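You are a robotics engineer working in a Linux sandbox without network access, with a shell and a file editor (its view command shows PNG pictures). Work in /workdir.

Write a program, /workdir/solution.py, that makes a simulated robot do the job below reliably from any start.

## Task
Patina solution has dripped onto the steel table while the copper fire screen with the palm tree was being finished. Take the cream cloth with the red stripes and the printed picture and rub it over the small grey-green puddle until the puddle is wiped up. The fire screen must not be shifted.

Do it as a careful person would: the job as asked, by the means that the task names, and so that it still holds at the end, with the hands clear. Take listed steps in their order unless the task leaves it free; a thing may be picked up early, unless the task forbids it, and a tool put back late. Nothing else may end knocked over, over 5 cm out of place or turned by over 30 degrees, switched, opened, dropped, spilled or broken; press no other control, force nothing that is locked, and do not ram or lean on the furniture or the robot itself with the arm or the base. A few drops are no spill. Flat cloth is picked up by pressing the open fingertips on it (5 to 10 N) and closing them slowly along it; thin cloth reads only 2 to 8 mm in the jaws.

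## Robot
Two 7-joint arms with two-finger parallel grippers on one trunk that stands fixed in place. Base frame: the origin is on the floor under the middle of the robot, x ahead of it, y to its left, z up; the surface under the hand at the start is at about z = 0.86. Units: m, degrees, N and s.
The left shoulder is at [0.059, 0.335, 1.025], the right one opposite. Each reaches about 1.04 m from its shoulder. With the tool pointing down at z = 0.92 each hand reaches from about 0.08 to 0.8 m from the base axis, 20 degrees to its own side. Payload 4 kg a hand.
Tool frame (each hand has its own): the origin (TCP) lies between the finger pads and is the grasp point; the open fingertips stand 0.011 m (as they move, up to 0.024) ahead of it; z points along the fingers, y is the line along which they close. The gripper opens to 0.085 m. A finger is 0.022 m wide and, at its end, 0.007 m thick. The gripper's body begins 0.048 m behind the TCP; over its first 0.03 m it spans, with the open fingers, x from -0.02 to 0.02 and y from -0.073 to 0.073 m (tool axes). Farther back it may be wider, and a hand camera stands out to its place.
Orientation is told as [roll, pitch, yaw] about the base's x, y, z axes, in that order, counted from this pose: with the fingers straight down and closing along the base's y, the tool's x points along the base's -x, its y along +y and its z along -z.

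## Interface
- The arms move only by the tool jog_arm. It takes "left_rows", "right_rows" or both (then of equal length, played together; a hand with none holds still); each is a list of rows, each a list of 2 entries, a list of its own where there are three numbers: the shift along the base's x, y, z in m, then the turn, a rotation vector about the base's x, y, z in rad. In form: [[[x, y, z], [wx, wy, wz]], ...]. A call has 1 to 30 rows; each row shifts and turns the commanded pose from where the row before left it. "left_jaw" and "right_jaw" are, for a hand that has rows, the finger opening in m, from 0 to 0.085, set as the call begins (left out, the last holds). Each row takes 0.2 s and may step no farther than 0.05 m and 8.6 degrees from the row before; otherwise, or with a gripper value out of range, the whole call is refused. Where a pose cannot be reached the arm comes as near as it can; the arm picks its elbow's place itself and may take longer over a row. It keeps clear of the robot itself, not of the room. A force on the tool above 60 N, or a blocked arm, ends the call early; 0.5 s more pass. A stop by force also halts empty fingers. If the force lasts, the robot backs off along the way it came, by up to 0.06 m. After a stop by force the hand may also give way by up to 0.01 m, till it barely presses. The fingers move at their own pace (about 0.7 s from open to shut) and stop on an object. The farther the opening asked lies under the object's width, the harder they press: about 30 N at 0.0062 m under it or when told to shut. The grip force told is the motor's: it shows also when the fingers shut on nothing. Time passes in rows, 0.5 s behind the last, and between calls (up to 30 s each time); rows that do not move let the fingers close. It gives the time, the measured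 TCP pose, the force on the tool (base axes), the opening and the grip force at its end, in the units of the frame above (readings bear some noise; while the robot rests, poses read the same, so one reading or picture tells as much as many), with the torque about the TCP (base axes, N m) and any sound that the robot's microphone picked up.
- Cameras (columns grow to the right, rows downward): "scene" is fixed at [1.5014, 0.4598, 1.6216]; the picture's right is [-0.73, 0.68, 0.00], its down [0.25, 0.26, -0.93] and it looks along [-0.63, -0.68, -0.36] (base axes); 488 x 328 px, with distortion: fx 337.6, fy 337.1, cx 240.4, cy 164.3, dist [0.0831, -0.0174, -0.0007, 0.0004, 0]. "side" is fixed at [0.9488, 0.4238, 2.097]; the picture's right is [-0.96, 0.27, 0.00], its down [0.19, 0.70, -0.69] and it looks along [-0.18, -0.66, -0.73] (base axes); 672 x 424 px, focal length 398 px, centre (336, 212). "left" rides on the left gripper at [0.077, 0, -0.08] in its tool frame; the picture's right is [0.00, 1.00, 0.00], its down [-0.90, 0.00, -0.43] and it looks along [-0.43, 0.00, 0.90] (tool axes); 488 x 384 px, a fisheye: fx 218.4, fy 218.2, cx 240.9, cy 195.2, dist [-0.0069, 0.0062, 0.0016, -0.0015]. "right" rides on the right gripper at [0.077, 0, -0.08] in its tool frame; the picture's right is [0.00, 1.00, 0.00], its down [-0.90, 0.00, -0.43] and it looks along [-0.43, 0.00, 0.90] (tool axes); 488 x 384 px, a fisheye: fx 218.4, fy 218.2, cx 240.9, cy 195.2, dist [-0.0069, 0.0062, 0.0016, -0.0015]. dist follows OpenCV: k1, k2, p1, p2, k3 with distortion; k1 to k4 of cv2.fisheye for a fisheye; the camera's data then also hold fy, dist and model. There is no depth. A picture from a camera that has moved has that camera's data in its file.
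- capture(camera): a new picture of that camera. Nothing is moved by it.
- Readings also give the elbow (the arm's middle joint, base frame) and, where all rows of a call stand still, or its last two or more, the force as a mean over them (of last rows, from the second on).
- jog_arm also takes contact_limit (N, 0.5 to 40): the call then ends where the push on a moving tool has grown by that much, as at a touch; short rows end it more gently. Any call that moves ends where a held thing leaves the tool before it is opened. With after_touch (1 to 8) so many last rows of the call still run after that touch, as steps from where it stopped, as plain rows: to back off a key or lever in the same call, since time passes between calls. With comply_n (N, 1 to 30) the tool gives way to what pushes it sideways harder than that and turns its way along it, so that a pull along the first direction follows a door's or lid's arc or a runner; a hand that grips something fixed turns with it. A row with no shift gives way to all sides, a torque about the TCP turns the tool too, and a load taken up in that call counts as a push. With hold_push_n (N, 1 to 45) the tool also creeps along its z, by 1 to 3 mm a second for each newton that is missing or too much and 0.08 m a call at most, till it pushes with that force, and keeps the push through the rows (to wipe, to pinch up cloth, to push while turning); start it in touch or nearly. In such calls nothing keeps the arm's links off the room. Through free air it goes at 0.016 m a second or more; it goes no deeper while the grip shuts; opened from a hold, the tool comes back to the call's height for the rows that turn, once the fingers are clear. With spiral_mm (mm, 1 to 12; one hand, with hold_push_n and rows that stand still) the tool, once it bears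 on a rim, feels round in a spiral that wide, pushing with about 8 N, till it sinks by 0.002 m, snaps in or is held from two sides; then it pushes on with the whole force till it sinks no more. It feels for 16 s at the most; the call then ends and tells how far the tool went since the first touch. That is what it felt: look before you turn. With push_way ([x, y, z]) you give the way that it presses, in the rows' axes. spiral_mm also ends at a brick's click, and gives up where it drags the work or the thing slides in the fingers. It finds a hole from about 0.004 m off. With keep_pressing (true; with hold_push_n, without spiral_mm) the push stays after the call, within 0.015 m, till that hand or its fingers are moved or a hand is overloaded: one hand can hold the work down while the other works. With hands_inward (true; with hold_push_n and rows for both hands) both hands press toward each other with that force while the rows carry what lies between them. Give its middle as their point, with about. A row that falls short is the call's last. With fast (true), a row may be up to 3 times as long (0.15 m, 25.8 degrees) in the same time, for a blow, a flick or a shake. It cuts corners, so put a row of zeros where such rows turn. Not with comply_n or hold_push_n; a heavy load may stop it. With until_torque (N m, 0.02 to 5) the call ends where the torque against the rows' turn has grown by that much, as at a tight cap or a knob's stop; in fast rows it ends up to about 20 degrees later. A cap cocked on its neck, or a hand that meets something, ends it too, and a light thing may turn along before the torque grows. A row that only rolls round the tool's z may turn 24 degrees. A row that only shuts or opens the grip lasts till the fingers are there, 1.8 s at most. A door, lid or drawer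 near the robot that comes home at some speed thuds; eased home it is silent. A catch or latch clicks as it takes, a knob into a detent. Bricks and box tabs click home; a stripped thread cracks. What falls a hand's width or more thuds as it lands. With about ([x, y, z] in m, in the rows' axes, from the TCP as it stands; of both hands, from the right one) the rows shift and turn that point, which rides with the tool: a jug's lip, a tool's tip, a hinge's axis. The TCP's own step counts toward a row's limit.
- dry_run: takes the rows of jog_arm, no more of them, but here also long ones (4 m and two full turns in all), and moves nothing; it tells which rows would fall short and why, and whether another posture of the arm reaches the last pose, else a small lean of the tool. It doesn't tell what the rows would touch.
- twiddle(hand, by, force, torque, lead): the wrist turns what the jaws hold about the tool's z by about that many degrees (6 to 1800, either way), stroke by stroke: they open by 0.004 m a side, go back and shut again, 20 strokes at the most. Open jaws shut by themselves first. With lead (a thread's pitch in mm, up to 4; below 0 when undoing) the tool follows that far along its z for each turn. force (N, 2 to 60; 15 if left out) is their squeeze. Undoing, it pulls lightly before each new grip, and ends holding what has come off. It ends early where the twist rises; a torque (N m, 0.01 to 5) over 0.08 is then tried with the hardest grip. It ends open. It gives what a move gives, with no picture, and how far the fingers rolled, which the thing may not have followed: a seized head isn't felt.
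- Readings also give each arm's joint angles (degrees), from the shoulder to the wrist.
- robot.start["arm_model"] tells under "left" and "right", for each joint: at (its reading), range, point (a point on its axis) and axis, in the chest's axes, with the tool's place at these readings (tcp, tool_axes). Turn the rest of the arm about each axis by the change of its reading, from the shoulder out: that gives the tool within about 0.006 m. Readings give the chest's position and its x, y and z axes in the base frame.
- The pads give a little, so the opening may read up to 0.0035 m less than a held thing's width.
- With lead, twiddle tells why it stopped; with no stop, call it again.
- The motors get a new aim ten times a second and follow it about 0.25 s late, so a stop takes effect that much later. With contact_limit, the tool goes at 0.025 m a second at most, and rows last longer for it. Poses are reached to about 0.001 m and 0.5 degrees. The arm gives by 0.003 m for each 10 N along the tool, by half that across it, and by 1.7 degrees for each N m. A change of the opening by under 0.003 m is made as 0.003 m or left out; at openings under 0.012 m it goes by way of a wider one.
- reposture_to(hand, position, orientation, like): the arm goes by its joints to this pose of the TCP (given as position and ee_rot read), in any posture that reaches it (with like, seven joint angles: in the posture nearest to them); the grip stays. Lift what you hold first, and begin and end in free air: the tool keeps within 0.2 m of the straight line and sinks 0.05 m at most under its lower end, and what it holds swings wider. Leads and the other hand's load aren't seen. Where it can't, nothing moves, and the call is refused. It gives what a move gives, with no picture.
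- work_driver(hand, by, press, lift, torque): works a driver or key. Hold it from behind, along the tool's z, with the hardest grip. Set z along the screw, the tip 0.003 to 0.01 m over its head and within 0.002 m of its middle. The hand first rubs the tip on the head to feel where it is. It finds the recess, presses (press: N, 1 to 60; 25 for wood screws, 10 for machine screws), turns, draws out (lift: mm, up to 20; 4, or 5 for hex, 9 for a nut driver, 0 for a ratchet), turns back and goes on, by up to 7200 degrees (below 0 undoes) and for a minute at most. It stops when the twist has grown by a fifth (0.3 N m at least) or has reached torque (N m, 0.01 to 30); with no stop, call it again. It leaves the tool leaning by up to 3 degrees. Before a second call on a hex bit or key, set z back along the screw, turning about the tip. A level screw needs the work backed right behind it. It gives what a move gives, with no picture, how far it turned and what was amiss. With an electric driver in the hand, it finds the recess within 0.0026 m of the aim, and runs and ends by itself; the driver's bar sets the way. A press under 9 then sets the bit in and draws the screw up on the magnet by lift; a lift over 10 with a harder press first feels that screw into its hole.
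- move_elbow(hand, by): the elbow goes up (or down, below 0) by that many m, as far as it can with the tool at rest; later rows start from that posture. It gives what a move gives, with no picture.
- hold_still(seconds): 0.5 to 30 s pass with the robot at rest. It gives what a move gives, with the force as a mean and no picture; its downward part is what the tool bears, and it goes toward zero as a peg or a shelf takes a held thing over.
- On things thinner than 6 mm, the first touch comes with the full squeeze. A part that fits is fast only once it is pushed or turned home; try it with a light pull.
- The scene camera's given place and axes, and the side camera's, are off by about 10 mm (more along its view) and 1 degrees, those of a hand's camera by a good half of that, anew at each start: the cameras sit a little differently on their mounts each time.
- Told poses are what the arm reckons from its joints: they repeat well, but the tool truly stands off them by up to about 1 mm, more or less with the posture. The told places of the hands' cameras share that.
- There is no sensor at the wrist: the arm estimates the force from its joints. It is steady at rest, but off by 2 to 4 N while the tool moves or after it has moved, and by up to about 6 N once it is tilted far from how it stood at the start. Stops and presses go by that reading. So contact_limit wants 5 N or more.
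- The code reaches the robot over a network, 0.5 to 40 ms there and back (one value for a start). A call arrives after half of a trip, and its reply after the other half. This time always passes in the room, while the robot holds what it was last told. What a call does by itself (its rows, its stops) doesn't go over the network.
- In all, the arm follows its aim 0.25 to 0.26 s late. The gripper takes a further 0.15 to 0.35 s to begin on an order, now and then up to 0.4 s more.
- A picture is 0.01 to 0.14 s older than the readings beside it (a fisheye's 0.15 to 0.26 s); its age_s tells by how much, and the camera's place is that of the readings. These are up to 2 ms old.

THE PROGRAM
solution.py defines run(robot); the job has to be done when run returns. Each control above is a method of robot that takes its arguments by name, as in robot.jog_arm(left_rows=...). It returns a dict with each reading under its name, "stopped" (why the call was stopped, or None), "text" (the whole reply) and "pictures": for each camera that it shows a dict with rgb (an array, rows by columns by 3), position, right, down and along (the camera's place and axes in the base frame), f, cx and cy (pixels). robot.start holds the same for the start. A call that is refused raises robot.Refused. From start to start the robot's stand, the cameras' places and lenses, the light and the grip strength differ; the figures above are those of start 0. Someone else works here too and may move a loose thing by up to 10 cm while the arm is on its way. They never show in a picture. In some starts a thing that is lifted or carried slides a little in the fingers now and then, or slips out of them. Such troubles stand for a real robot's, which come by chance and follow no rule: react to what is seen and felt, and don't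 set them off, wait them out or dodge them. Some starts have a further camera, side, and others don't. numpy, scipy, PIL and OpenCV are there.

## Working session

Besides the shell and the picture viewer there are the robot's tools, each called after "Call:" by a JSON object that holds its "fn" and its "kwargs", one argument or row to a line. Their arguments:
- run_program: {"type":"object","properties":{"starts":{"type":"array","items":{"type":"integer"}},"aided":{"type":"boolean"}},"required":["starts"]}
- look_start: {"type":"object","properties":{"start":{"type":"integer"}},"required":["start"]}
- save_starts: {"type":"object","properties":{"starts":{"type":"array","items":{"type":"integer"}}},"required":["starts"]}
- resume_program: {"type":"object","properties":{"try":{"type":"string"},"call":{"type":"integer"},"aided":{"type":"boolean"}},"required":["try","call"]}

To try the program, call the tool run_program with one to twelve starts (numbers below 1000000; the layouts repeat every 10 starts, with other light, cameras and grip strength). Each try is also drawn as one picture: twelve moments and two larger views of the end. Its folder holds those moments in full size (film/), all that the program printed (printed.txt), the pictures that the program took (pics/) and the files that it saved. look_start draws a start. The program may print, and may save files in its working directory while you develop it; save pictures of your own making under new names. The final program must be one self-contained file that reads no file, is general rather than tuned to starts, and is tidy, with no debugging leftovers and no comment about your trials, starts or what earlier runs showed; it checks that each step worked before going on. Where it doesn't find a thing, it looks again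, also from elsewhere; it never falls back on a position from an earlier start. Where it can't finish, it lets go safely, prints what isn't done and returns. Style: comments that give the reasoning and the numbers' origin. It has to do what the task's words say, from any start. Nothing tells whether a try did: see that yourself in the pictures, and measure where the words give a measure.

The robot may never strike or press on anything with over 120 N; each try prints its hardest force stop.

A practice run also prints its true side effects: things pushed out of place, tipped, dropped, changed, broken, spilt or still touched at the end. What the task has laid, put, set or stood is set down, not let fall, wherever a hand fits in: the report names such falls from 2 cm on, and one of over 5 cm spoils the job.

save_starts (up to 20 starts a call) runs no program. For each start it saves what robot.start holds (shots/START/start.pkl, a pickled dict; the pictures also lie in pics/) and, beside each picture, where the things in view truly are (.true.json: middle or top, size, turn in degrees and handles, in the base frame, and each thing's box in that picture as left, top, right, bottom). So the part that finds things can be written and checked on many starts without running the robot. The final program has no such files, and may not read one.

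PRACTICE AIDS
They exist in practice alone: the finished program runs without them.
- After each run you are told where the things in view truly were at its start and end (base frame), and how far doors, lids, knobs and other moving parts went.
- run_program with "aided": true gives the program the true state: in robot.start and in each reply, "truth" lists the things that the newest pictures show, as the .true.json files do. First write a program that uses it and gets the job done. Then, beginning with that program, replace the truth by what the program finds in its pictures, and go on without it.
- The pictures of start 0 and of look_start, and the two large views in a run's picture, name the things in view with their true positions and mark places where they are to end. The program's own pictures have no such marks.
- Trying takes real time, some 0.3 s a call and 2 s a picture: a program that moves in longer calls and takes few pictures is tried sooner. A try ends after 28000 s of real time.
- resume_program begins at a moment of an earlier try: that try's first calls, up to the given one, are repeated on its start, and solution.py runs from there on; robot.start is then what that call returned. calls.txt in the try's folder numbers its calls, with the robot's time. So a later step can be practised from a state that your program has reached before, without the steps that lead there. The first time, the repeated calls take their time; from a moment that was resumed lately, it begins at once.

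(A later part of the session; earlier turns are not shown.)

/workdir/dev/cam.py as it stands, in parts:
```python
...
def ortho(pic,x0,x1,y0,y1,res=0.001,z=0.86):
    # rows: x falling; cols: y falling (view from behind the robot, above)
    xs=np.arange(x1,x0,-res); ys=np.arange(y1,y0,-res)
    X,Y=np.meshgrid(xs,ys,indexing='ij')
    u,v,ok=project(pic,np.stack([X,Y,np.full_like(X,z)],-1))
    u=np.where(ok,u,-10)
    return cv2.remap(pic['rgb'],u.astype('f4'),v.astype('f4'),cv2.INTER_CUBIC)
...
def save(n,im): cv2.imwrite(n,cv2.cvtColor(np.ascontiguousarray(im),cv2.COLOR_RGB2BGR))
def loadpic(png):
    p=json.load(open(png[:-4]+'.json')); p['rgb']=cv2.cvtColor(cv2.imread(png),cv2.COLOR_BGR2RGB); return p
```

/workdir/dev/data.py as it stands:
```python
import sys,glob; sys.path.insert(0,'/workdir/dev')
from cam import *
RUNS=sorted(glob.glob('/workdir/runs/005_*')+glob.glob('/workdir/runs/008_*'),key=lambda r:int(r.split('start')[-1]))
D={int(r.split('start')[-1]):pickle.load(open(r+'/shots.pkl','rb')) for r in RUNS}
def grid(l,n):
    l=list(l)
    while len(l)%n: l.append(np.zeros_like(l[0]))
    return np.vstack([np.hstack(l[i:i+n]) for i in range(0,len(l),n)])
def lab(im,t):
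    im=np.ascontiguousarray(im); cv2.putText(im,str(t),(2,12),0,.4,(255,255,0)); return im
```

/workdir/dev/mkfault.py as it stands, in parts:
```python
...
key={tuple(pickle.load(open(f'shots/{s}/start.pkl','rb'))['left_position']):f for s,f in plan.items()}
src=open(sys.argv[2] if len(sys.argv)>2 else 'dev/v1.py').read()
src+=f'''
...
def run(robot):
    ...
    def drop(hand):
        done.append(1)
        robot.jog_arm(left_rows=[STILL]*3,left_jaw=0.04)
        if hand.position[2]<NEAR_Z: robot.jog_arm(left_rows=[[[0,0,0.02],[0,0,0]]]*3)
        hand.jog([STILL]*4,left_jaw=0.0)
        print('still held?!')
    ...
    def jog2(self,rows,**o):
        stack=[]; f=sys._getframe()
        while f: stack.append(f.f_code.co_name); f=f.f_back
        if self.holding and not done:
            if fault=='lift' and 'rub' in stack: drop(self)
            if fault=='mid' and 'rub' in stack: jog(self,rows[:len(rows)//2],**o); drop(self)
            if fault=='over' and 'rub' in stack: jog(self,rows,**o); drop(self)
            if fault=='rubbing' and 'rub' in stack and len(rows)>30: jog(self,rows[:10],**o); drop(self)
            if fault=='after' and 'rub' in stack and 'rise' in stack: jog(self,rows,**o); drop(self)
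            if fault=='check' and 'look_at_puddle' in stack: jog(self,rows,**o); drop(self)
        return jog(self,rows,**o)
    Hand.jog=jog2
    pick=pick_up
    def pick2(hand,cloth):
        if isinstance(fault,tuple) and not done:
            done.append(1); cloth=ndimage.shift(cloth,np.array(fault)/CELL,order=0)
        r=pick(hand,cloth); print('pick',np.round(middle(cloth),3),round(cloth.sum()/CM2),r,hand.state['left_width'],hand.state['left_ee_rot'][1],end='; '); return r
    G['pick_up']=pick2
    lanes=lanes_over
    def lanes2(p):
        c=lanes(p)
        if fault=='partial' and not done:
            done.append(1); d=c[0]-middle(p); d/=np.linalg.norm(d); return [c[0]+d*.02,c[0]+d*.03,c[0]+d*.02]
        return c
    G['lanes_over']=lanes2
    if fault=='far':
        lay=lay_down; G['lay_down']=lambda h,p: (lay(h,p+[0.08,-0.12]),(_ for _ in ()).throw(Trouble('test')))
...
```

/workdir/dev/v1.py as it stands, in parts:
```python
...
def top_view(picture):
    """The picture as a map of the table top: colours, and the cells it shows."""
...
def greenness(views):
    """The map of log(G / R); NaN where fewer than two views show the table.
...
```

Call:
{"fn": "run_program", "kwargs": {
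  "starts": [0,4,8,1,2,3,5,6],
  "aided": true
}}

```text
start 0: the program ran to its end; ended at 123 s after 74 calls; force stops 0; side effects: none; picture: runs/010_start0/film.png
truly, at the start (base frame, m): cotton rag middle [0.593, 0.012, 0.861], its own corners [[0.508, 0.108, 0.861], [0.522, -0.089, 0.862], [0.671, -0.081, 0.861], [0.657, 0.116, 0.861]], 100% lying open; copper fire screen middle [0.861, -0.419, 1.233], turned -118.0 degrees; abrasive rubber block middle [0.553, -0.232, 0.871], turned -83.0 degrees; wax tin lid middle [0.64, -0.32, 0.888], turned -90.0 degrees; paste wax tin middle [0.64, -0.32, 0.875], turned -90.0 degrees; brass wire brush middle [0.555, -0.439, 0.873], turned -90.0 degrees
truly, at the end (base frame, m): cotton rag middle [0.587, 0.012, 0.874], its own corners [[0.529, 0.014, 0.863], [0.589, 0.0, 0.861], [0.611, -0.014, 0.861], [0.585, 0.009, 0.861]], 26% lying open; copper fire screen middle [0.861, -0.419, 1.233], turned -118.0 degrees; abrasive rubber block middle [0.553, -0.232, 0.871], turned -83.0 degrees; brass wire brush middle [0.555, -0.439, 0.873], turned -90.0 degrees; wax tin lid middle [0.64, -0.32, 0.888], turned -90.0 degrees; paste wax tin middle [0.64, -0.32, 0.875], turned -90.0 degrees
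FAULT over
pick [0.595 0.012] 294 True 0.0031 0.1; The cloth slipped out of the fingers.
pick [0.82 0.01] 129 True 0.0043 32.7; 0.0 of the puddle's 47 cm^2 are left
The puddle is wiped up.

start 4: the program ran to its end; ended at 122 s after 102 calls; force stops 0; side effects: wax rag was laid on the spill, not wiped over it; picture: runs/010_start4/film.png
truly, at the start (base frame, m): cotton rag middle [0.593, 0.013, 0.861], its own corners [[0.508, 0.108, 0.861], [0.522, -0.089, 0.862], [0.671, -0.081, 0.861], [0.657, 0.116, 0.861]], 100% lying open; copper fire screen middle [0.861, -0.419, 1.233], turned -118.0 degrees; abrasive rubber block middle [0.553, -0.232, 0.871], turned -83.0 degrees; wax tin lid middle [0.64, -0.32, 0.888], turned -90.0 degrees; paste wax tin middle [0.64, -0.32, 0.875], turned -90.0 degrees; brass wire brush middle [0.555, -0.439, 0.873], turned -90.0 degrees
truly, at the end (base frame, m): cotton rag middle [0.803, -0.001, 0.872], its own corners [[0.707, 0.029, 0.861], [0.837, -0.046, 0.861], [0.863, 0.041, 0.861], [0.837, -0.018, 0.861]], 30% lying open; copper fire screen middle [0.861, -0.419, 1.233], turned -118.0 degrees; abrasive rubber block middle [0.553, -0.232, 0.871], turned -83.0 degrees; brass wire brush middle [0.555, -0.439, 0.873], turned -90.0 degrees; wax tin lid middle [0.64, -0.32, 0.888], turned -90.0 degrees; paste wax tin middle [0.64, -0.32, 0.875], turned -90.0 degrees
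FAULT rubbing
pick [0.59 0.02] 273 True 0.0025 0.3; The cloth slipped out of the fingers.
pick [0.798 0.01 ] 60 False 0.0851 25.3; pick [0.798 0.01 ] 59 False 0.0851 25.2; pick [0.798 0.01 ] 59 False 0.0851 24.9; pick [0.798 0.011] 59 False 0.0851 25.3; pick [0.798 0.01 ] 60 False 0.0851 25.2; pick [0.799 0.01 ] 60 False 0.0851 25.0; pick [0.797 0.01 ] 59 False 0.0851 24.8; 19.9 of the puddle's 45 cm^2 are left
Not done: the puddle isn't wiped up.
Not done: the cloth wasn't seen back in its place.

start 8: the program ran to its end; ended at 95 s after 54 calls; force stops 0; side effects: none; picture: runs/010_start8/film.png
truly, at the start (base frame, m): cotton rag middle [0.593, 0.012, 0.861], its own corners [[0.508, 0.108, 0.861], [0.522, -0.089, 0.862], [0.671, -0.081, 0.861], [0.657, 0.116, 0.861]], 100% lying open; copper fire screen middle [0.861, -0.419, 1.233], turned -118.0 degrees; abrasive rubber block middle [0.553, -0.232, 0.871], turned -83.0 degrees; wax tin lid middle [0.64, -0.32, 0.888], turned -90.0 degrees; paste wax tin middle [0.64, -0.32, 0.875], turned -90.0 degrees; brass wire brush middle [0.555, -0.439, 0.873], turned -90.0 degrees
truly, at the end (base frame, m): cotton rag middle [0.82, 0.046, 0.876], its own corners [[0.726, 0.088, 0.861], [0.829, 0.025, 0.862], [0.845, 0.017, 0.861], [0.858, 0.041, 0.861]], 27% lying open; copper fire screen middle [0.861, -0.419, 1.233], turned -118.0 degrees; abrasive rubber block middle [0.553, -0.232, 0.871], turned -83.0 degrees; brass wire brush middle [0.555, -0.439, 0.873], turned -90.0 degrees; wax tin lid middle [0.64, -0.32, 0.888], turned -90.0 degrees; paste wax tin middle [0.64, -0.32, 0.875], turned -90.0 degrees
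FAULT after
pick [0.595 0.013] 312 True 0.0027 -0.1; The cloth slipped out of the fingers.
Stopped: the arm was stopped: stopped in row 2 (left hand): the held thing left the tool; the commanded pose is now the measured one
Not done: the puddle isn't wiped up.
Not done: the cloth wasn't seen back in its place.

start 1: the program ran to its end; ended at 133 s after 74 calls; force stops 0; side effects: none; picture: runs/010_start1/film.png
truly, at the start (base frame, m): cotton rag middle [0.543, 0.013, 0.861], its own corners [[0.458, 0.108, 0.861], [0.472, -0.089, 0.862], [0.621, -0.081, 0.861], [0.607, 0.116, 0.861]], 100% lying open; copper fire screen middle [0.811, -0.419, 1.233], turned -118.0 degrees; abrasive rubber block middle [0.503, -0.232, 0.871], turned -83.0 degrees; wax tin lid middle [0.59, -0.32, 0.888], turned -90.0 degrees; paste wax tin middle [0.59, -0.32, 0.875], turned -90.0 degrees; brass wire brush middle [0.505, -0.439, 0.873], turned -90.0 degrees
truly, at the end (base frame, m): cotton rag middle [0.536, 0.007, 0.88], its own corners [[0.453, 0.009, 0.861], [0.545, 0.015, 0.867], [0.542, -0.015, 0.861], [0.54, 0.02, 0.873]], 21% lying open; copper fire screen middle [0.811, -0.419, 1.233], turned -118.0 degrees; abrasive rubber block middle [0.503, -0.232, 0.871], turned -83.0 degrees; brass wire brush middle [0.505, -0.439, 0.873], turned -90.0 degrees; wax tin lid middle [0.59, -0.32, 0.888], turned -90.0 degrees; paste wax tin middle [0.59, -0.32, 0.875], turned -90.0 degrees
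FAULT mid
pick [0.546 0.015] 307 True 0.0032 0.1; The cloth slipped out of the fingers.
pick [0.687 0.009] 112 True 0.0036 12.1; 0.0 of the puddle's 52 cm^2 are left
The puddle is wiped up.

start 2: the program ran to its end; ended at 95 s after 55 calls; force stops 0; side effects: none; picture: runs/010_start2/film.png
truly, at the start (base frame, m): cotton rag middle [0.493, 0.012, 0.861], its own corners [[0.408, 0.108, 0.861], [0.422, -0.089, 0.862], [0.571, -0.081, 0.861], [0.557, 0.116, 0.861]], 100% lying open; copper fire screen middle [0.761, -0.419, 1.233], turned -118.0 degrees; abrasive rubber block middle [0.453, -0.232, 0.871], turned -83.0 degrees; wax tin lid middle [0.54, -0.32, 0.888], turned -90.0 degrees; paste wax tin middle [0.54, -0.32, 0.875], turned -90.0 degrees; brass wire brush middle [0.455, -0.439, 0.873], turned -90.0 degrees
truly, at the end (base frame, m): cotton rag middle [0.55, 0.051, 0.872], its own corners [[0.469, 0.132, 0.861], [0.585, 0.023, 0.866], [0.587, -0.011, 0.862], [0.571, 0.046, 0.861]], 32% lying open; copper fire screen middle [0.761, -0.419, 1.233], turned -118.0 degrees; abrasive rubber block middle [0.453, -0.232, 0.871], turned -83.0 degrees; brass wire brush middle [0.455, -0.439, 0.873], turned -90.0 degrees; wax tin lid middle [0.54, -0.32, 0.888], turned -90.0 degrees; paste wax tin middle [0.54, -0.32, 0.875], turned -90.0 degrees
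FAULT check
pick [0.505 0.006] 313 True 0.0027 0.1; The cloth slipped out of the fingers.
Stopped: the arm was stopped: stopped in row 1 (left hand): the held thing left the tool; the commanded pose is now the measured one
Not done: the puddle isn't wiped up.
Not done: the cloth wasn't seen back in its place.

start 3: the program ran to its end; ended at 110 s after 69 calls; force stops 0; side effects: none; picture: runs/010_start3/film.png
truly, at the start (base frame, m): cotton rag middle [0.543, -0.038, 0.861], its own corners [[0.458, 0.058, 0.861], [0.472, -0.139, 0.862], [0.621, -0.131, 0.861], [0.607, 0.066, 0.861]], 100% lying open; copper fire screen middle [0.811, -0.469, 1.233], turned -118.0 degrees; abrasive rubber block middle [0.503, -0.282, 0.871], turned -83.0 degrees; wax tin lid middle [0.59, -0.37, 0.888], turned -90.0 degrees; paste wax tin middle [0.59, -0.37, 0.875], turned -90.0 degrees; brass wire brush middle [0.505, -0.489, 0.873], turned -90.0 degrees
truly, at the end (base frame, m): cotton rag middle [0.556, -0.018, 0.871], its own corners [[0.456, -0.01, 0.861], [0.556, -0.034, 0.862], [0.617, -0.04, 0.861], [0.548, -0.018, 0.862]], 26% lying open; copper fire screen middle [0.811, -0.469, 1.233], turned -118.0 degrees; abrasive rubber block middle [0.503, -0.282, 0.871], turned -83.0 degrees; wax tin lid middle [0.59, -0.37, 0.888], turned -90.0 degrees; brass wire brush middle [0.505, -0.489, 0.873], turned -90.0 degrees; paste wax tin middle [0.59, -0.37, 0.875], turned -90.0 degrees
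FAULT partial
pick [ 0.546 -0.037] 293 True 0.0032 0.2; 54.4 of the puddle's 49 cm^2 are left
0.0 of the puddle's 49 cm^2 are left
The puddle is wiped up.

start 5: the program ran to its end; ended at 138 s after 79 calls; force stops 0; side effects: none; picture: runs/010_start5/film.png
truly, at the start (base frame, m): cotton rag middle [0.543, 0.012, 0.861], its own corners [[0.458, 0.108, 0.861], [0.472, -0.089, 0.862], [0.621, -0.081, 0.861], [0.607, 0.116, 0.861]], 100% lying open; copper fire screen middle [0.811, -0.419, 1.233], turned -118.0 degrees; abrasive rubber block middle [0.503, -0.232, 0.871], turned -83.0 degrees; wax tin lid middle [0.59, -0.32, 0.888], turned -90.0 degrees; paste wax tin middle [0.59, -0.32, 0.875], turned -90.0 degrees; brass wire brush middle [0.505, -0.439, 0.873], turned -90.0 degrees
truly, at the end (base frame, m): cotton rag middle [0.546, 0.027, 0.87], its own corners [[0.45, 0.083, 0.862], [0.561, 0.016, 0.861], [0.55, -0.034, 0.861], [0.55, 0.032, 0.861]], 31% lying open; copper fire screen middle [0.811, -0.419, 1.233], turned -118.0 degrees; abrasive rubber block middle [0.503, -0.232, 0.871], turned -83.0 degrees; brass wire brush middle [0.505, -0.439, 0.873], turned -90.0 degrees; wax tin lid middle [0.59, -0.32, 0.888], turned -90.0 degrees; paste wax tin middle [0.59, -0.32, 0.875], turned -90.0 degrees
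FAULT (0.0, 0.09)
pick [0.539 0.098] 300 False 0.0852 -0.1; pick [0.539 0.008] 301 True 0.0036 0.0; 2.0 of the puddle's 52 cm^2 are left
0.0 of the puddle's 52 cm^2 are left
The puddle is wiped up.

start 6: the program ran to its end; ended at 91 s after 53 calls; force stops 0; side effects: none; picture: runs/010_start6/film.png
truly, at the start (base frame, m): cotton rag middle [0.493, 0.012, 0.861], its own corners [[0.408, 0.108, 0.861], [0.422, -0.089, 0.862], [0.571, -0.081, 0.861], [0.557, 0.116, 0.861]], 100% lying open; copper fire screen middle [0.761, -0.419, 1.233], turned -118.0 degrees; abrasive rubber block middle [0.453, -0.232, 0.871], turned -83.0 degrees; wax tin lid middle [0.54, -0.32, 0.888], turned -90.0 degrees; paste wax tin middle [0.54, -0.32, 0.875], turned -90.0 degrees; brass wire brush middle [0.455, -0.439, 0.873], turned -90.0 degrees
truly, at the end (base frame, m): cotton rag middle [0.578, -0.088, 0.87], its own corners [[0.488, -0.026, 0.861], [0.585, -0.126, 0.861], [0.612, -0.13, 0.866], [0.587, -0.088, 0.862]], 33% lying open; copper fire screen middle [0.761, -0.419, 1.233], turned -118.0 degrees; abrasive rubber block middle [0.453, -0.232, 0.871], turned -83.0 degrees; brass wire brush middle [0.455, -0.439, 0.873], turned -90.0 degrees; wax tin lid middle [0.54, -0.32, 0.888], turned -90.0 degrees; paste wax tin middle [0.54, -0.32, 0.875], turned -90.0 degrees
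FAULT far
pick [0.494 0.014] 305 True 0.0028 0.1; 0.0 of the puddle's 52 cm^2 are left
Stopped: test
The puddle is wiped up.
Not done: the cloth wasn't seen back in its place.
```

```bash
cd /workdir; python3 - <<'E'
import sys,glob; sys.path.insert(0,'dev')
from cam import *
rows=[]
for run,c in (('runs/010_start5',(0.78,0.01)),('runs/010_start3',(0.78,-0.04))):
    ps=[loadpic(f) for f in sorted(glob.glob(run+'/pics/*_left.png'))[1:]]
    good=[p for p in ps if 0.12<c[0]-p['position'][0]<0.21 and abs(p['position'][2]-1.105)<0.01 and p['along'][2]<-0.99]
    n=200;h=.08
    rows.append(np.hstack([ortho(p,c[0]-h,c[0]+h-1e-6,c[1]-h,c[1]+h-1e-6,2*h/n)[:n,:n] for p in good[2:]]))
save('pics/t.png',np.vstack(rows))
E
```

```text
(no output)
```

View /workdir/pics/t.png

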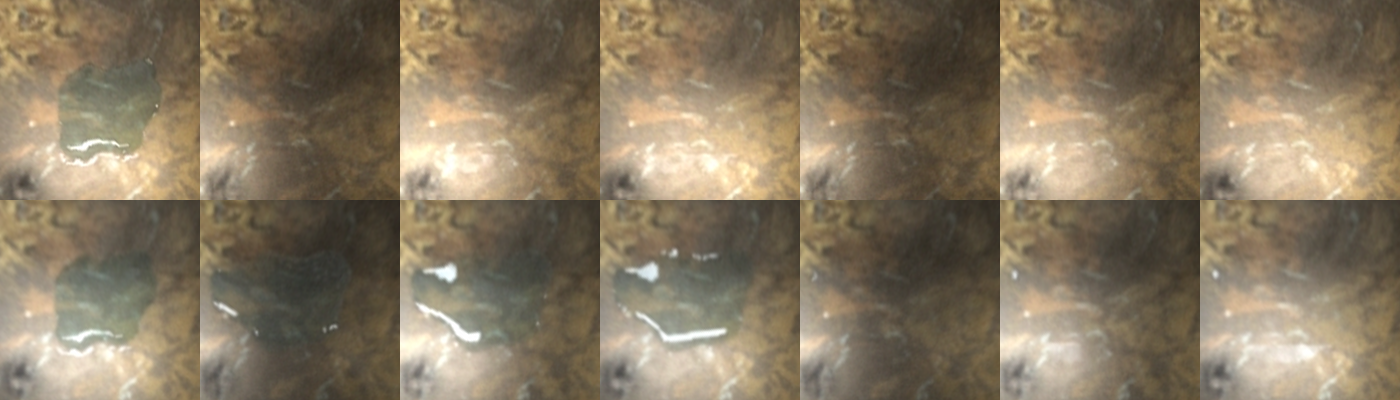

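```bash
cd /workdir; cat > dev/diff.py <<'E'
import sys,glob; sys.path.insert(0,'dev')
from cam import *
import v1 as S
OFF={0:(0,0),1:(-.05,0),2:(-.1,0),3:(-.05,-.05)}
def lab(im,t):
    im=np.ascontiguousarray(im); cv2.putText(im,str(t),(2,11),0,.38,(255,255,0)); return im
tiles=[]
for run,ai in [(r,-3) for r in sorted(glob.glob('runs/009_*'))]+[('runs/010_start0',-3),('runs/010_start1',-3),('runs/010_start5',-3),('runs/010_start3',3),('runs/010_start3',-3)]:
    s=int(run.split('start')[-1]); o=OFF[(s%10)%4]; c=np.array([0.83+o[0],0.01+o[1]])
    ps=[loadpic(f) for f in sorted(glob.glob(run+'/pics/*_left.png'))[1:]]
    good=[p for p in ps if 0.12<c[0]-p['position'][0]<0.21 and abs(p['position'][2]-1.105)<0.01 and p['along'][2]<-0.99]
    B=[S.top_view(p) for p in good[:3]]; A=[S.top_view(p) for p in good[ai:][:3]]
    d=S.greenness(A)-S.greenness(B)
    l=np.array([np.log(a[0][...,1]/b[0][...,1]) for a,b in zip(A,B)])
    i,j=int((c[0]-.2)/.002),int((c[1]+.55)/.002); cut=lambda m:m[i-75:i+75,j-75:j+75][::-1,::-1]
    d=cut(d); d-=np.nanmedian(d); l=np.array([cut(x)-np.median(cut(x)) for x in l])
    g=lambda m,k:cv2.cvtColor(np.clip(np.nan_to_num(m,nan=-9)*k+128,0,255).astype('u1'),cv2.COLOR_GRAY2RGB)
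    tiles.append(np.vstack([lab(cut(A[1][0]-10).clip(0,255).astype('u1'),run[5:]),g(d,1500),g(np.median(l,0),500)]))
save('pics/t.png',np.hstack(tiles))
E
python3 dev/diff.py
```

```text
(no output)
```

View /workdir/pics/t.png

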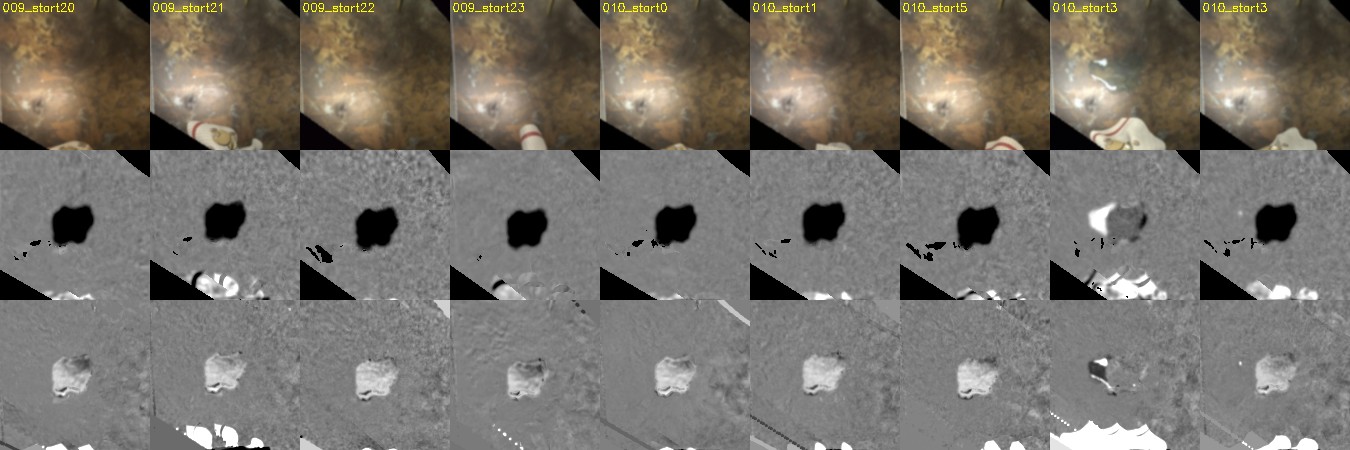

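```bash
cd /workdir; cat > dev/v2.py <<'E'
"""Wipe a small grey-green puddle off a table with a red-striped cream cloth.

The left hand does the job, since the fire screen stands on the robot's right.
Its camera finds the cloth and the puddle. It pinches the cloth up, rubs it
over the puddle in lanes, looks whether anything is left, and lays it back.
Positions are in the base frame, in m; angles are in degrees.
"""
from itertools import chain

import cv2
import numpy as np
from scipy import ndimage
from scipy.spatial.transform import Rotation

# Figures from the description of the robot and the task.
TABLE_Z = 0.86                          # for maps and free moves; touches go by force
SHOULDER = np.array([0.059, 0.335, 1.025])
TOOL_LENGTH = 0.31                      # wrist joint to TCP, from the arm model
WRIST_REACH = 0.70                      # 0.735 at full stretch, less a margin for pressing
TOOL_DOWN = np.diag([-1.0, 1.0, -1.0])  # the tool's axes at roll = pitch = yaw = 0
JAW_OPEN = 0.085
JAW_EMPTY = 0.001                       # shut jaws read 0, with cloth in them 2 to 8 mm
PRESS_N = 7.5                           # the middle of the 5 to 10 N given for cloth
TOUCH_N = 6.0                           # clear of the force reading's error of 2 to 4 N
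STILL = [[0.0, 0.0, 0.0], [0.0, 0.0, 0.0]]

# Figures that follow from the sizes of the cloth (0.20 by 0.15 m) and the hand.
CARRY_Z = TABLE_Z + 0.14                # pinched in its middle, the cloth hangs 0.11 m
NEAR_Z = TABLE_Z + 0.05                 # shut fingertips are 0.024 m under the TCP
SURVEY_Z = TABLE_Z + 0.22               # the fisheye then takes in about 0.9 m across
WIPE_TILT = 30.0                        # keeps hand and camera behind the fingertips
LANE = 0.02                             # just under a finger's width, so lanes overlap
ROUNDS = 10                             # two do the job; the rest is for misses and slips

# Places for a wide look, as (x, y, tilt): near the robot, where the hands start.
SURVEYS = [(0.42, 0.08, 15), (0.55, 0.08, 30), (0.42, -0.08, 15), (0.42, 0.28, 15), (0.30, 0.08, 5)]

# Pictures are redrawn as maps of the table top.
CELL = 0.002                            # about one pixel of the hand camera
CM2 = 1e-4 / CELL ** 2                  # cells in a square centimetre
GRID = np.stack(np.meshgrid(np.arange(0.20, 1.10, CELL), np.arange(-0.55, 0.65, CELL),
                            indexing="ij"), axis=-1)
# The wrist's reach and that of the tool, leaning by 45 degrees.
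IN_REACH = np.linalg.norm(GRID - SHOULDER[:2], axis=-1) < 0.90


class Trouble(Exception):
    """The job can't go on."""


class Slipped(Exception):
    """The cloth has left the fingers."""


# ---------------------------------------------------------------------- maps
def disc(radius):
    size = 2 * int(round(radius / CELL)) + 1
    return cv2.getStructuringElement(cv2.MORPH_ELLIPSE, (size, size))


def grown(mask, by):
    return cv2.distanceTransform((~mask).astype(np.uint8), cv2.DIST_L2, 5) * CELL <= by


def opened(mask, radius):
    return cv2.morphologyEx(mask.astype(np.uint8), cv2.MORPH_OPEN, disc(radius)) > 0


def middle(mask):
    return GRID[mask].mean(axis=0)


def top_view(picture):
    """The picture as a map of the table top: its colours, and the cells that it shows."""
    rays = np.dstack([GRID, np.full(GRID.shape[:2], TABLE_Z)]) - picture["position"]
    x, y, z = (rays @ np.asarray(picture[axis]) for axis in ("right", "down", "along"))
    k = picture.get("dist", np.zeros(5))
    if picture.get("model") == "fisheye":
        radius = np.maximum(np.hypot(x, y), 1e-9)
        angle = np.arctan2(radius, z)
        scale = angle * np.polyval([k[3], k[2], k[1], k[0], 1], angle ** 2) / radius
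        # The image circle ends near 1.1 rad; the hand's own fingers begin
        # 0.12 rad under the camera's axis.
        seen = (angle < 1.0) & (y < 0.06 * z)
    else:
        z = np.maximum(z, 1e-3)
        square = (x * x + y * y) / z ** 2
        scale = (1 + k[0] * square + k[1] * square ** 2) / z
        seen = square < 1.5             # farther out the lens formula folds back
    u = picture["f"] * x * scale + picture["cx"]
    v = picture.get("fy", picture["f"]) * y * scale + picture["cy"]
    rows, columns = picture["rgb"].shape[:2]
    seen &= (u > 1) & (u < columns - 2) & (v > 1) & (v < rows - 2)
    u, v = (np.where(seen, w, 0).astype(np.float32) for w in (u, v))
    rgb = cv2.remap(np.ascontiguousarray(picture["rgb"]), u, v, cv2.INTER_LINEAR)
    # The blur takes out the grain; the added 10 keeps the ratios of dark cells calm.
    rgb = cv2.GaussianBlur(rgb.astype(np.float32), (0, 0), 0.8) + 10
    return rgb, ~grown(~seen, 0.004)


# ----------------------------------------------------------------- the cloth
def stripes_and_pale(view):
    """Masks of thin red lines on a pale ground, and of all that is as pale as that ground."""
    rgb, seen = view
    if not seen.any():
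        return seen, seen
    red, green, blue = np.moveaxis(rgb, -1, 0)
    # R B / G^2 is over 1 for true red, and under it for rust, brass and the yellow print.
    redness = np.log(red * blue / green ** 2)
    # Only lines under 24 mm wide stand out in this, by 0.13 or more if they are
    # the cloth's; the red rubber block is too wide.
    line = cv2.morphologyEx(redness, cv2.MORPH_TOPHAT, disc(0.012))
    # The ground is the map with dark lines painted out. The cloth's is nearly neutral
    # and, even wet or in a fold, about half as bright as the brightest thing in view.
    ground = cv2.morphologyEx(rgb, cv2.MORPH_CLOSE, disc(0.008))
    light = ground[..., 1]
    tint = ground[..., 0] / light
    white = np.percentile(green[seen], 99.5)
    stripes = ((line > 0.10) & (redness > -0.05)
               & (red / green > 1.08 * tint) & (light > 1.12 * green)  # redder, darker than it
               & (tint < 1.25) & (light > 0.40 * white)
               & IN_REACH & ~grown(~seen, 0.008))    # the view's edge cuts things into lines
    labels, _ = ndimage.label(stripes, np.ones((3, 3)))
    stripes &= (np.bincount(labels.ravel()) >= 0.4 * CM2)[labels]   # 1 cm of stripe at least
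    level = np.median(light[stripes]) if stripes.any() else white
    return stripes, light > 0.65 * level             # matt steel is under half as bright


def find_cloth(views):
    """The mask of the cloth, flat or crumpled, or None.

    Glare on the steel is as pale as the cloth, but has no stripes and moves
    from view to view: the cloth is what is pale in all views, near the stripes.
    """
    found = [stripes_and_pale(view) for view in views]
    stripes = np.any([lines for lines, _ in found], axis=0)
    pale = np.all([mask | ~seen for (_, mask), (_, seen) in zip(found, views)], axis=0)
    pale &= np.any([seen for _, seen in views], axis=0)
    # The two stripes lie 0.12 m apart, so pieces within 0.15 m belong together.
    groups, _ = ndimage.label(grown(stripes, 0.075))
    votes = np.bincount(groups[stripes], minlength=1)
    if votes.max() < 0.8 * CM2:
        return None
    stripes &= groups == votes.argmax()
    between = np.zeros(stripes.shape, np.uint8)
    cv2.fillConvexPoly(between, cv2.convexHull(cv2.findNonZero(stripes.astype(np.uint8))), 1)
    # A flat cloth ends 0.02 m beyond its stripes; a heap may show only a bit of one.
    border = 0.02 if between.sum() > 100 * CM2 else 0.06
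    mask = opened(pale & grown(between > 0, border), 0.004) | stripes
    pieces, _ = ndimage.label(mask)
    mask = ndimage.binary_fill_holes(np.isin(pieces, pieces[stripes]))
    return mask if mask.sum() > 12 * CM2 else None   # even a tight heap covers 40 cm^2


# ---------------------------------------------------------------- the puddle
def greenness(views):
    """The map of log(G / R); NaN where fewer than two views show the table's colour.

    The ratio doesn't depend on the exposure, and a colour cast only shifts it.
    The liquid lies about 0.11 above the rusty steel. The median over views
    from different places drops glare, glints and things that stand up.
    """
    layers = np.ma.stack([
        np.ma.array(cv2.GaussianBlur(np.log(rgb[..., 1] / rgb[..., 0]), (0, 0), 1.0),
                    mask=~seen | (rgb[..., 0] > 250))        # blown-out cells have no colour
        for rgb, seen in views])
    return np.where(layers.count(axis=0) >= 2, np.ma.median(layers, axis=0).filled(0), np.nan)


def local_mean(values, radius):
    """The mean over a disc round each cell; NaN where under half of it is known."""
    kernel = disc(radius).astype(np.float32)
    known = np.isfinite(values)
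    total = cv2.filter2D(np.where(known, values, 0).astype(np.float32), -1, kernel)
    count = cv2.filter2D(known.astype(np.float32), -1, kernel)
    return np.where(count > 0.5 * kernel.sum(), total / np.maximum(count, 1), np.nan)


def island_scores(green):
    """For each cell, by how much a patch there is greener than the steel all round it.

    The floor and the cloth are about as green as the puddle, but are no islands.
    The patch is 36 mm wide, twice as wide as the grey spots in the steel.
    """
    inner, outer = local_mean(green, 0.018), local_mean(green, 0.012)
    best = np.full(green.shape, -1.0)
    turns = np.radians(np.arange(0, 360, 30))
    for radius in (0.05, 0.07):         # for puddles up to about 0.12 m across
        ring = np.sort([ndimage.shift(outer, radius / CELL * np.array([np.cos(a), np.sin(a)]),
                                      order=0, cval=np.nan) for a in turns], axis=0)
        # NaN sorts last: two of the twelve sides may be hidden, or grey themselves.
        best = np.fmax(best, inner - ring[-3])
    # Vivid green, over twice the liquid's contrast, is a label like the wax tin's.
    vivid = local_mean(green, 0.006) - np.nanmedian(green) > 0.25
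    best[grown(vivid, 0.05)] = -1.0
    return best


def find_puddle(green, within):
    """The puddle's mask in a map of greenness, or None; its middle must lie `within`."""
    if np.isnan(green).all():
        return None
    scores = np.where(within, island_scores(green), -1.0)
    peak = np.unravel_index(scores.argmax(), scores.shape)
    if scores[peak] < 0.07:             # about two thirds of the liquid's contrast
        return None
    distance = np.linalg.norm(GRID - GRID[peak], axis=-1)
    steel = np.nanmedian(green[(distance > 0.06) & (distance < 0.08)])
    liquid = np.nanmedian(green[distance < 0.015])
    # The outline runs half way between the two; the opening cuts off grey scratches.
    pieces, _ = ndimage.label(opened((green > (steel + liquid) / 2) & (distance < 0.07), 0.008))
    votes = np.bincount(pieces[distance < 0.015], minlength=2)[1:]
    if not votes.any():
        return None
    return ndimage.binary_fill_holes(pieces == votes.argmax() + 1)


def still_wet(puddle, before, after):
    """The mask of the liquid that is left, from like maps of greenness before and after.

    Within the outline it is what is still greener than steel. Outside, as far as
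    the cloth may have smeared it, it is what has become greener than it was.
    """
    if np.isnan(after[puddle]).mean() > 0.25:
        return puddle                   # too little was seen to call it dry
    ring = grown(puddle, 0.035) & ~grown(puddle, 0.015)
    steel = np.nanmedian(before[ring])
    contrast = np.nanmedian(before[puddle]) - steel
    after = after - np.nanmedian((after - before)[ring])     # the white balance may shift
    dry = np.where(puddle, steel, before)
    # The steel has grey scratches of its own, under 8 mm wide.
    return opened(grown(puddle, 0.05) & (after > dry + 0.5 * contrast), 0.004)


# ------------------------------------------------------------------- the arm
def directions(point):
    """Level unit vectors at a point: away from the shoulder, and to the left of that."""
    ahead = np.asarray(point[:2]) - SHOULDER[:2]
    ahead /= np.linalg.norm(ahead)
    return ahead, np.array([-ahead[1], ahead[0]])


def tool_axes(point, tilt):
    """The tool leaning its fingertips away from the shoulder, with the camera on top.

    Turned the other way round, the camera would hit the table as the tool leans.
    """
    ahead, _ = directions(point)
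    heading = np.degrees(np.arctan2(ahead[1], ahead[0]))
    return Rotation.from_euler("ZYZ", [heading, -tilt, 180], degrees=True).as_matrix() @ TOOL_DOWN


def tilt_to_reach(position, least):
    """The smallest tilt, from `least` on, at which the arm reaches this position."""
    for tilt in np.arange(least, 51.0):     # beyond 50 the gripper's body nears the table
        wrist = position - TOOL_LENGTH * tool_axes(position, tilt)[:, 2]
        if np.linalg.norm(wrist - SHOULDER) <= WRIST_REACH:
            return tilt
    raise Trouble(f"{np.round(position, 2)} is out of the arm's reach")


def rows_for(shift, step, turn=(0.0, 0.0, 0.0)):
    """Equal rows for this shift and turn, none over `step` or 7 degrees (8.6 are allowed)."""
    count = int(max(1, np.ceil(np.linalg.norm(shift) / step),
                    np.ceil(np.degrees(np.linalg.norm(turn)) / 7)))
    return [[(np.asarray(shift) / count).tolist(), (np.asarray(turn) / count).tolist()]] * count


class Hand:
    """The left hand, its latest readings, and whether it has the cloth."""

    def __init__(self, robot):
        self.robot = robot
        self.state = robot.start
        self.holding = False

    @property
    def position(self):
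        return np.array(self.state["left_position"])

    @property
    def axes(self):
        told = Rotation.from_euler("xyz", self.state["left_ee_rot"], degrees=True)
        return told.as_matrix() @ TOOL_DOWN

    @property
    def empty(self):
        return self.state["left_width"] < JAW_EMPTY

    def jog(self, rows, **options):
        """Play rows; raises where the cloth is lost or the arm meets something unasked."""
        self.state = self.robot.jog_arm(left_rows=rows, **options)
        stopped = self.state["stopped"] or ""
        # The robot may tell of a lost thing a call after the jaws have shown it.
        lost = "left the tool" in stopped
        if self.holding and (lost or self.empty):
            self.state = self.robot.hold_still(seconds=1.0)  # emptied jaws shut meanwhile
            self.holding = not self.empty
            raise Slipped("the cloth slipped in the fingers")
        if stopped and not lost and "contact_limit" not in options:
            raise Trouble(f"the arm was stopped: {stopped}")

    def go(self, point, z, tilt=0.0, **options):
        """Move straight through free air, leaning the tool by more than `tilt` if need be."""
        target = np.array([point[0], point[1], z])
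        axes = tool_axes(target, tilt_to_reach(target, tilt))
        step = 0.025 if self.holding else 0.035      # slow enough for the cloth not to swing

        def turn():
            return Rotation.from_matrix(axes @ self.axes.T).as_rotvec()

        for _ in range(4):
            # The arm is 0.25 s late and a picture as old again: two still rows let it settle.
            self.jog(rows_for(target - self.position, step, turn())[:28] + [STILL] * 2, **options)
            if np.linalg.norm(target - self.position) < 0.015 and np.linalg.norm(turn()) < 0.1:
                return
        raise Trouble(f"the arm didn't get to {np.round(target, 2)}")

    def rise(self):
        """Go straight up to the height for carrying, if lower."""
        if self.position[2] < CARRY_Z - 0.02:
            self.go(self.position, CARRY_Z, np.degrees(np.arccos(min(1.0, -self.axes[2, 2]))))

    def touch(self):
        """From NEAR_Z, go down till the fingertips, or the cloth under them, meet the table."""
        self.jog(rows_for([0, 0, TABLE_Z - self.position[2]], 0.005), contact_limit=TOUCH_N)

    def press(self, rows, **options):
        self.jog(rows, hold_push_n=PRESS_N, push_way=[0, 0, -1], **options)

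    def bear_down(self):
        """Touch the table and build up the push; a false touch is made good by creeping."""
        self.touch()
        for _ in range(4):
            self.press([STILL] * 3)
            if self.state["left_wrist_force"][2] > 0.6 * PRESS_N:
                return
            if self.position[2] < TABLE_Z - 0.01:
                break
        raise Trouble("the fingertips found no table to press on")

    def look(self, camera="left"):
        return top_view(self.robot.capture(camera=camera)["pictures"][camera])

    def views(self, points, z, tilt):
        """Maps seen from several places; the lamps' glare lies elsewhere in each."""
        maps = []
        for point in points:
            self.go(point, z, tilt)
            maps.append(self.look())
        return maps


def park_right_hand(robot):
    """Draw the right hand back before its shoulder, out of the left hand's way."""
    start = np.array(robot.start["right_position"])
    target = np.array([0.35, -SHOULDER[1], max(start[2], SURVEY_Z)])
    if robot.jog_arm(right_rows=rows_for(target - start, 0.035))["stopped"]:
        raise Trouble("the right hand couldn't be drawn back")


# ------------------------------------------------------------------- looking
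def cloth_guesses(hand):
    """Rough places of the cloth, from one wide look after another, then from each camera."""
    for x, y, tilt in SURVEYS:
        mask = find_cloth(hand.views([(x, y)], SURVEY_Z, tilt))
        if mask is not None:
            yield middle(mask)
    for camera in hand.robot.start["pictures"]:
        mask = find_cloth([hand.look(camera)])
        if mask is not None:
            yield middle(mask)


def look_at_cloth(hand, guess):
    """The cloth's mask from two close views, or None; looks anew if it lies off their middle."""
    for _ in range(3):
        ahead, across = directions(guess)
        # From here the map shows 0.12 m to all sides of the guess, clear of the fingers.
        points = [guess - 0.10 * ahead + side * across for side in (0.05, -0.05)]
        mask = find_cloth(hand.views(points, TABLE_Z + 0.17, 10))
        if mask is None or np.linalg.norm(middle(mask) - guess) < 0.04:
            break
        guess = middle(mask)
    return mask


def locate_cloth(hand, last_seen):
    """The cloth's mask: sought where it was last, then all over the table."""
    hand.rise()
    for guess in chain([last_seen], cloth_guesses(hand)):
        mask = look_at_cloth(hand, guess)
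        if mask is not None:
            return mask
    raise Trouble("the cloth can't be seen")


def look_at_puddle(hand, aim):
    """The greenness round `aim`, from so far back that a held cloth doesn't hide it.

    Glare moves with the camera, and its blown-out core is about 0.03 m wide;
    the three places lie farther apart than that, both ways.
    """
    outward = aim / np.linalg.norm(aim)
    across = np.array([-outward[1], outward[0]])
    points = [aim - back * outward + side * across
              for back, side in ((0.20, 0.04), (0.245, 0.0), (0.21, -0.06))]
    return greenness(hand.views(points, CARRY_Z, 28))


def locate_puddle(hand, cloth_place):
    """The puddle's mask, the point that the close views aim at, and their greenness.

    It is sought from above the cloth, where there is room for the hand, then from
    the other places. A find counts only if it shows again in the close views.
    """
    for x, y, tilt in [(*cloth_place, 30)] + SURVEYS:
        across = directions((x, y))[1]
        points = [(x, y) + side * across for side in (0.07, 0.0, -0.07)]
        rough = find_puddle(greenness(hand.views(points, SURVEY_Z, tilt)), IN_REACH)
        if rough is not None:
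            aim = middle(rough)
            green = look_at_puddle(hand, aim)
            puddle = find_puddle(green, grown(rough, 0.02))
            if puddle is not None:
                return puddle, aim, green
    raise Trouble("the puddle can't be seen")


# ------------------------------------------------------------------ handling
def approach(hand, cloth):
    """Bring the open fingers just over the cloth's middle; tells whether it still lies there."""
    hand.go(middle(cloth), CARRY_Z, left_jaw=JAW_OPEN)
    hand.go(middle(cloth), NEAR_Z)
    view = hand.look()
    now, expected = find_cloth([view]), cloth & view[1]
    # Up to 0.035 m off, both fingertips still land well on the cloth.
    return (now is not None and expected.any()
            and np.linalg.norm(middle(now) - middle(expected)) < 0.035)


def pinch(hand):
    """Gather the cloth between the fingertips; tells whether they have it."""
    hand.bear_down()
    # The fingertips reach 0.013 m farther as they close. Closing in steps lets
    # the hand give way, so that they slide along with an even push.
    for opening in (0.067, 0.05, 0.032, 0.015):
        hand.press([STILL] * 3, left_jaw=opening)
    hand.jog([STILL] * 4, left_jaw=0.0)
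    hand.holding = not hand.empty
    if not hand.holding:
        hand.jog([STILL] * 4, left_jaw=JAW_OPEN)     # a caught thread isn't lifted along
    return hand.holding


def lanes_over(area):
    """The two ends of each lane of a zigzag over the area, out and back again.

    The lanes keep short of the far edge, since the cloth spreads ahead of the
    fingertips and the fire screen stands beyond. On the way back they lie between
    the first ones and run on to both sides, to take up what was smeared there.
    """
    centre = middle(area)
    ahead, across = directions(centre)
    depth, side = ((GRID[area] - centre) @ axis for axis in (ahead, across))
    count = max(2, int(np.ceil(np.ptp(depth) / LANE)))
    out = np.linspace(depth.min() + LANE / 2, depth.max() - LANE / 2, count)
    back = np.append((out[1:] + out[:-1])[::-1] / 2, depth.min())
    lanes = []
    for at, margin in [(at, 0.0) for at in out] + [(at, 0.015) for at in back]:
        near = side[np.abs(depth - at) <= LANE]
        if near.size:
            ends = [centre + at * ahead + end * across
                    for end in (near.min() - margin, near.max() + margin)]
            lanes.append(ends if len(lanes) % 2 else ends[::-1])
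    return lanes


def rub(hand, area):
    """Set the cloth down on the area, rub all of it under a steady push, and lift off."""
    lanes = lanes_over(area)
    tilt = max(tilt_to_reach(np.append(end, NEAR_Z), WIPE_TILT) for end in chain(*lanes))
    start = np.mean(lanes[0], axis=0)
    hand.go(start, CARRY_Z, tilt)
    hand.go(start, NEAR_Z, tilt)
    hand.bear_down()
    for begin, end in lanes:
        # 0.012 m a row is 0.06 m/s, slow enough for the push to be kept and the cloth to soak.
        rows = (rows_for(np.append(begin - hand.position[:2], 0), 0.012)
                + rows_for(np.append(end - begin, 0), 0.012))
        hand.press(rows[:30])
    hand.rise()


def lay_down(hand, place):
    """Lower the cloth till the fingertips rest on the table, let go, and lift the hand."""
    hand.rise()
    hand.go(place, CARRY_Z)
    hand.go(place, NEAR_Z)
    hand.touch()
    hand.holding = False
    hand.jog([STILL] * 4, left_jaw=JAW_OPEN)
    hand.rise()


# ------------------------------------------------------------------- the job
class Job:
    """The steps in their order, and what has been done so far."""

    def __init__(self, robot):
        self.robot = robot
        self.hand = Hand(robot)
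        self.home = None                # where the cloth was first taken from
        self.puddle = self.aim = self.before = None
        self.wet = None                 # the mask of the liquid as last seen
        self.put_back = False

    @property
    def wiped(self):
        return self.wet is not None and not self.wet.any()

    def inspect(self):
        self.wet = still_wet(self.puddle, self.before, look_at_puddle(self.hand, self.aim))

    def wipe(self):
        """Rub and look, twice at most; if that doesn't do, a fresh grip is wanted."""
        for _ in range(2):
            if not self.wiped:
                rub(self.hand, self.puddle | self.wet)
                self.inspect()

    def work(self):
        hand = self.hand
        park_right_hand(self.robot)
        last_seen = next(cloth_guesses(hand), None)
        if last_seen is None:
            raise Trouble("the cloth can't be seen")
        self.puddle, self.aim, self.before = locate_puddle(hand, last_seen)
        self.wet = self.puddle
        doubted = False
        for _ in range(ROUNDS):
            try:
                if hand.holding:
                    lay_down(hand, self.home)
                    last_seen = self.home
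                cloth = locate_cloth(hand, last_seen)
                last_seen = middle(cloth)
                # A heap's middle may be seen some 0.04 m off.
                if self.home is not None and np.linalg.norm(last_seen - self.home) < 0.06:
                    if not self.wiped:
                        self.inspect()  # now nothing hides the place
                    if self.wiped:
                        self.put_back = True
                        return
                # If someone has moved the cloth, it is sought anew. A heap looks shifted
                # from so near even where it isn't, so the new find is trusted.
                doubted = not approach(hand, cloth) and not doubted
                if not doubted and pinch(hand):
                    if self.home is None:
                        self.home = last_seen
                    hand.rise()
                    self.wipe()
            except Slipped:
                print("The cloth slipped; it is taken anew.")
                last_seen = hand.position[:2]

    def let_go(self):
        """Set a cloth that is still held down in its place or, failing that, right here."""
        for place in (self.home, self.hand.position[:2]):
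            if self.hand.holding:
                try:
                    lay_down(self.hand, place)
                except (Trouble, Slipped) as trouble:
                    print(f"Couldn't lay the cloth down: {trouble}")

    def withdraw(self):
        self.hand.rise()
        self.hand.go(SURVEYS[0], SURVEY_Z)


def run(robot):
    job = Job(robot)
    for step in (job.work, job.let_go, job.withdraw):
        try:
            step()
        except (Trouble, Slipped, robot.Refused) as trouble:
            print(f"Stopped: {trouble}")
    print("The puddle is wiped up." if job.wiped else "Not done: the puddle wasn't seen wiped up.")
    if job.home is not None and not job.put_back:
        print("Not done: the cloth wasn't seen back in its place.")
E
cp dev/v2.py solution.py; python3 dev/tc.py
cat > dev/fp.py <<'E'
# false positives of the cloth detector: any mask not near the cloth, in views without it in hand
import sys; sys.path.insert(0,'dev'); sys.path.insert(0,'.')
from data import *
from solution import *
n=0;bad=0
for s,S in D.items():
    for k in ['cloth','hover','far0','far1','far2','near0','near1','near2','chk0','chk1','after0','after1','after2','laid','laid2']:
        V=top_view(S[k]); st,_=stripes_and_pale(V); far=st&(np.linalg.norm(GRID-S['c'][:2],axis=-1)>0.15); n+=1
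        if far.any(): bad+=1; print(s,k,far.sum()/CM2,(middle(far)-S['c'][:2]).round(2))
print(n,bad)
E
python3 dev/fp.py
python3 - <<'E'
s=open('dev/mkfault.py').read()
s=s.replace("""            if fault=='rubbing' and 'rub' in stack and len(rows)>30: jog(self,rows[:10],**o); drop(self)""","""            if fault=='rubbing' and 'rub' in stack and 'press' in stack and len(rows)>4: jog(self,rows,**o); drop(self)""")
a=s.index("    pick=pick_up"); b=s.index("    lanes=lanes_over")
s=s[:a]+"""    app=approach
    def app2(hand,cloth):
        blind=False
        if isinstance(fault,tuple) and not done:
            done.append(1); cloth=ndimage.shift(cloth,np.array(fault[:2])/CELL,order=0); blind=len(fault)>2
        r=app(hand,cloth) or blind; print('approach',np.round(middle(cloth),3),round(cloth.sum()/CM2),r,end='; '); return r
    G['approach']=app2
    pin=pinch
    def pin2(hand):
        r=pin(hand); print('pinch',r,hand.state['left_width'],end='; '); return r
    G['pinch']=pin2
    sw=still_wet
    def sw2(*a):
        r=sw(*a); print('wet',r.sum()/CM2,end='; '); return r
    G['still_wet']=sw2
"""+s[b:]
s=s.replace("done.append(1); d=c[0]-middle(p); d/=np.linalg.norm(d); return [c[0]+d*.02,c[0]+d*.03,c[0]+d*.02]","done.append(1); e=c[0][0]; d=e-middle(p); d/=np.linalg.norm(d); return [[e+d*.01,e+d*.04]]")
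s=s.replace("'dev/v1.py'","'dev/v2.py'")
open('dev/mkfault.py','w').write(s)
E
python3 dev/mkfault.py "{4:'rubbing',8:'after',2:'check',3:'partial',1:(0.0,-0.075,'blind'),6:(0.06,0.0,'blind')}"
```

```text
cloth miss 0 err [0.02  0.021 0.022 0.027] area 234.0 279.0
hover miss 0 err [0.017 0.018 0.022 0.024] area 236.0 286.0
laid miss 0 err [0.025 0.026 0.034 0.039] area 52.0 126.0
laid2 miss 0 err [0.017 0.017 0.02  0.046] area 44.0 130.0
laid+laid2 miss 0 err [0.017 0.018 0.019 0.021] area 45.0 125.0
scene miss 17 err [0.026 0.05  0.324] area 0.0 313.0
right miss 1 err [0.102 0.109 0.115 0.117] area 0.0 279.0
left miss 4 err [0.061 0.076 0.126 0.161] area 0.0 264.0
side miss 7 err [0.025 0.026 0.031 0.034] area 0.0 308.0
240 0
```

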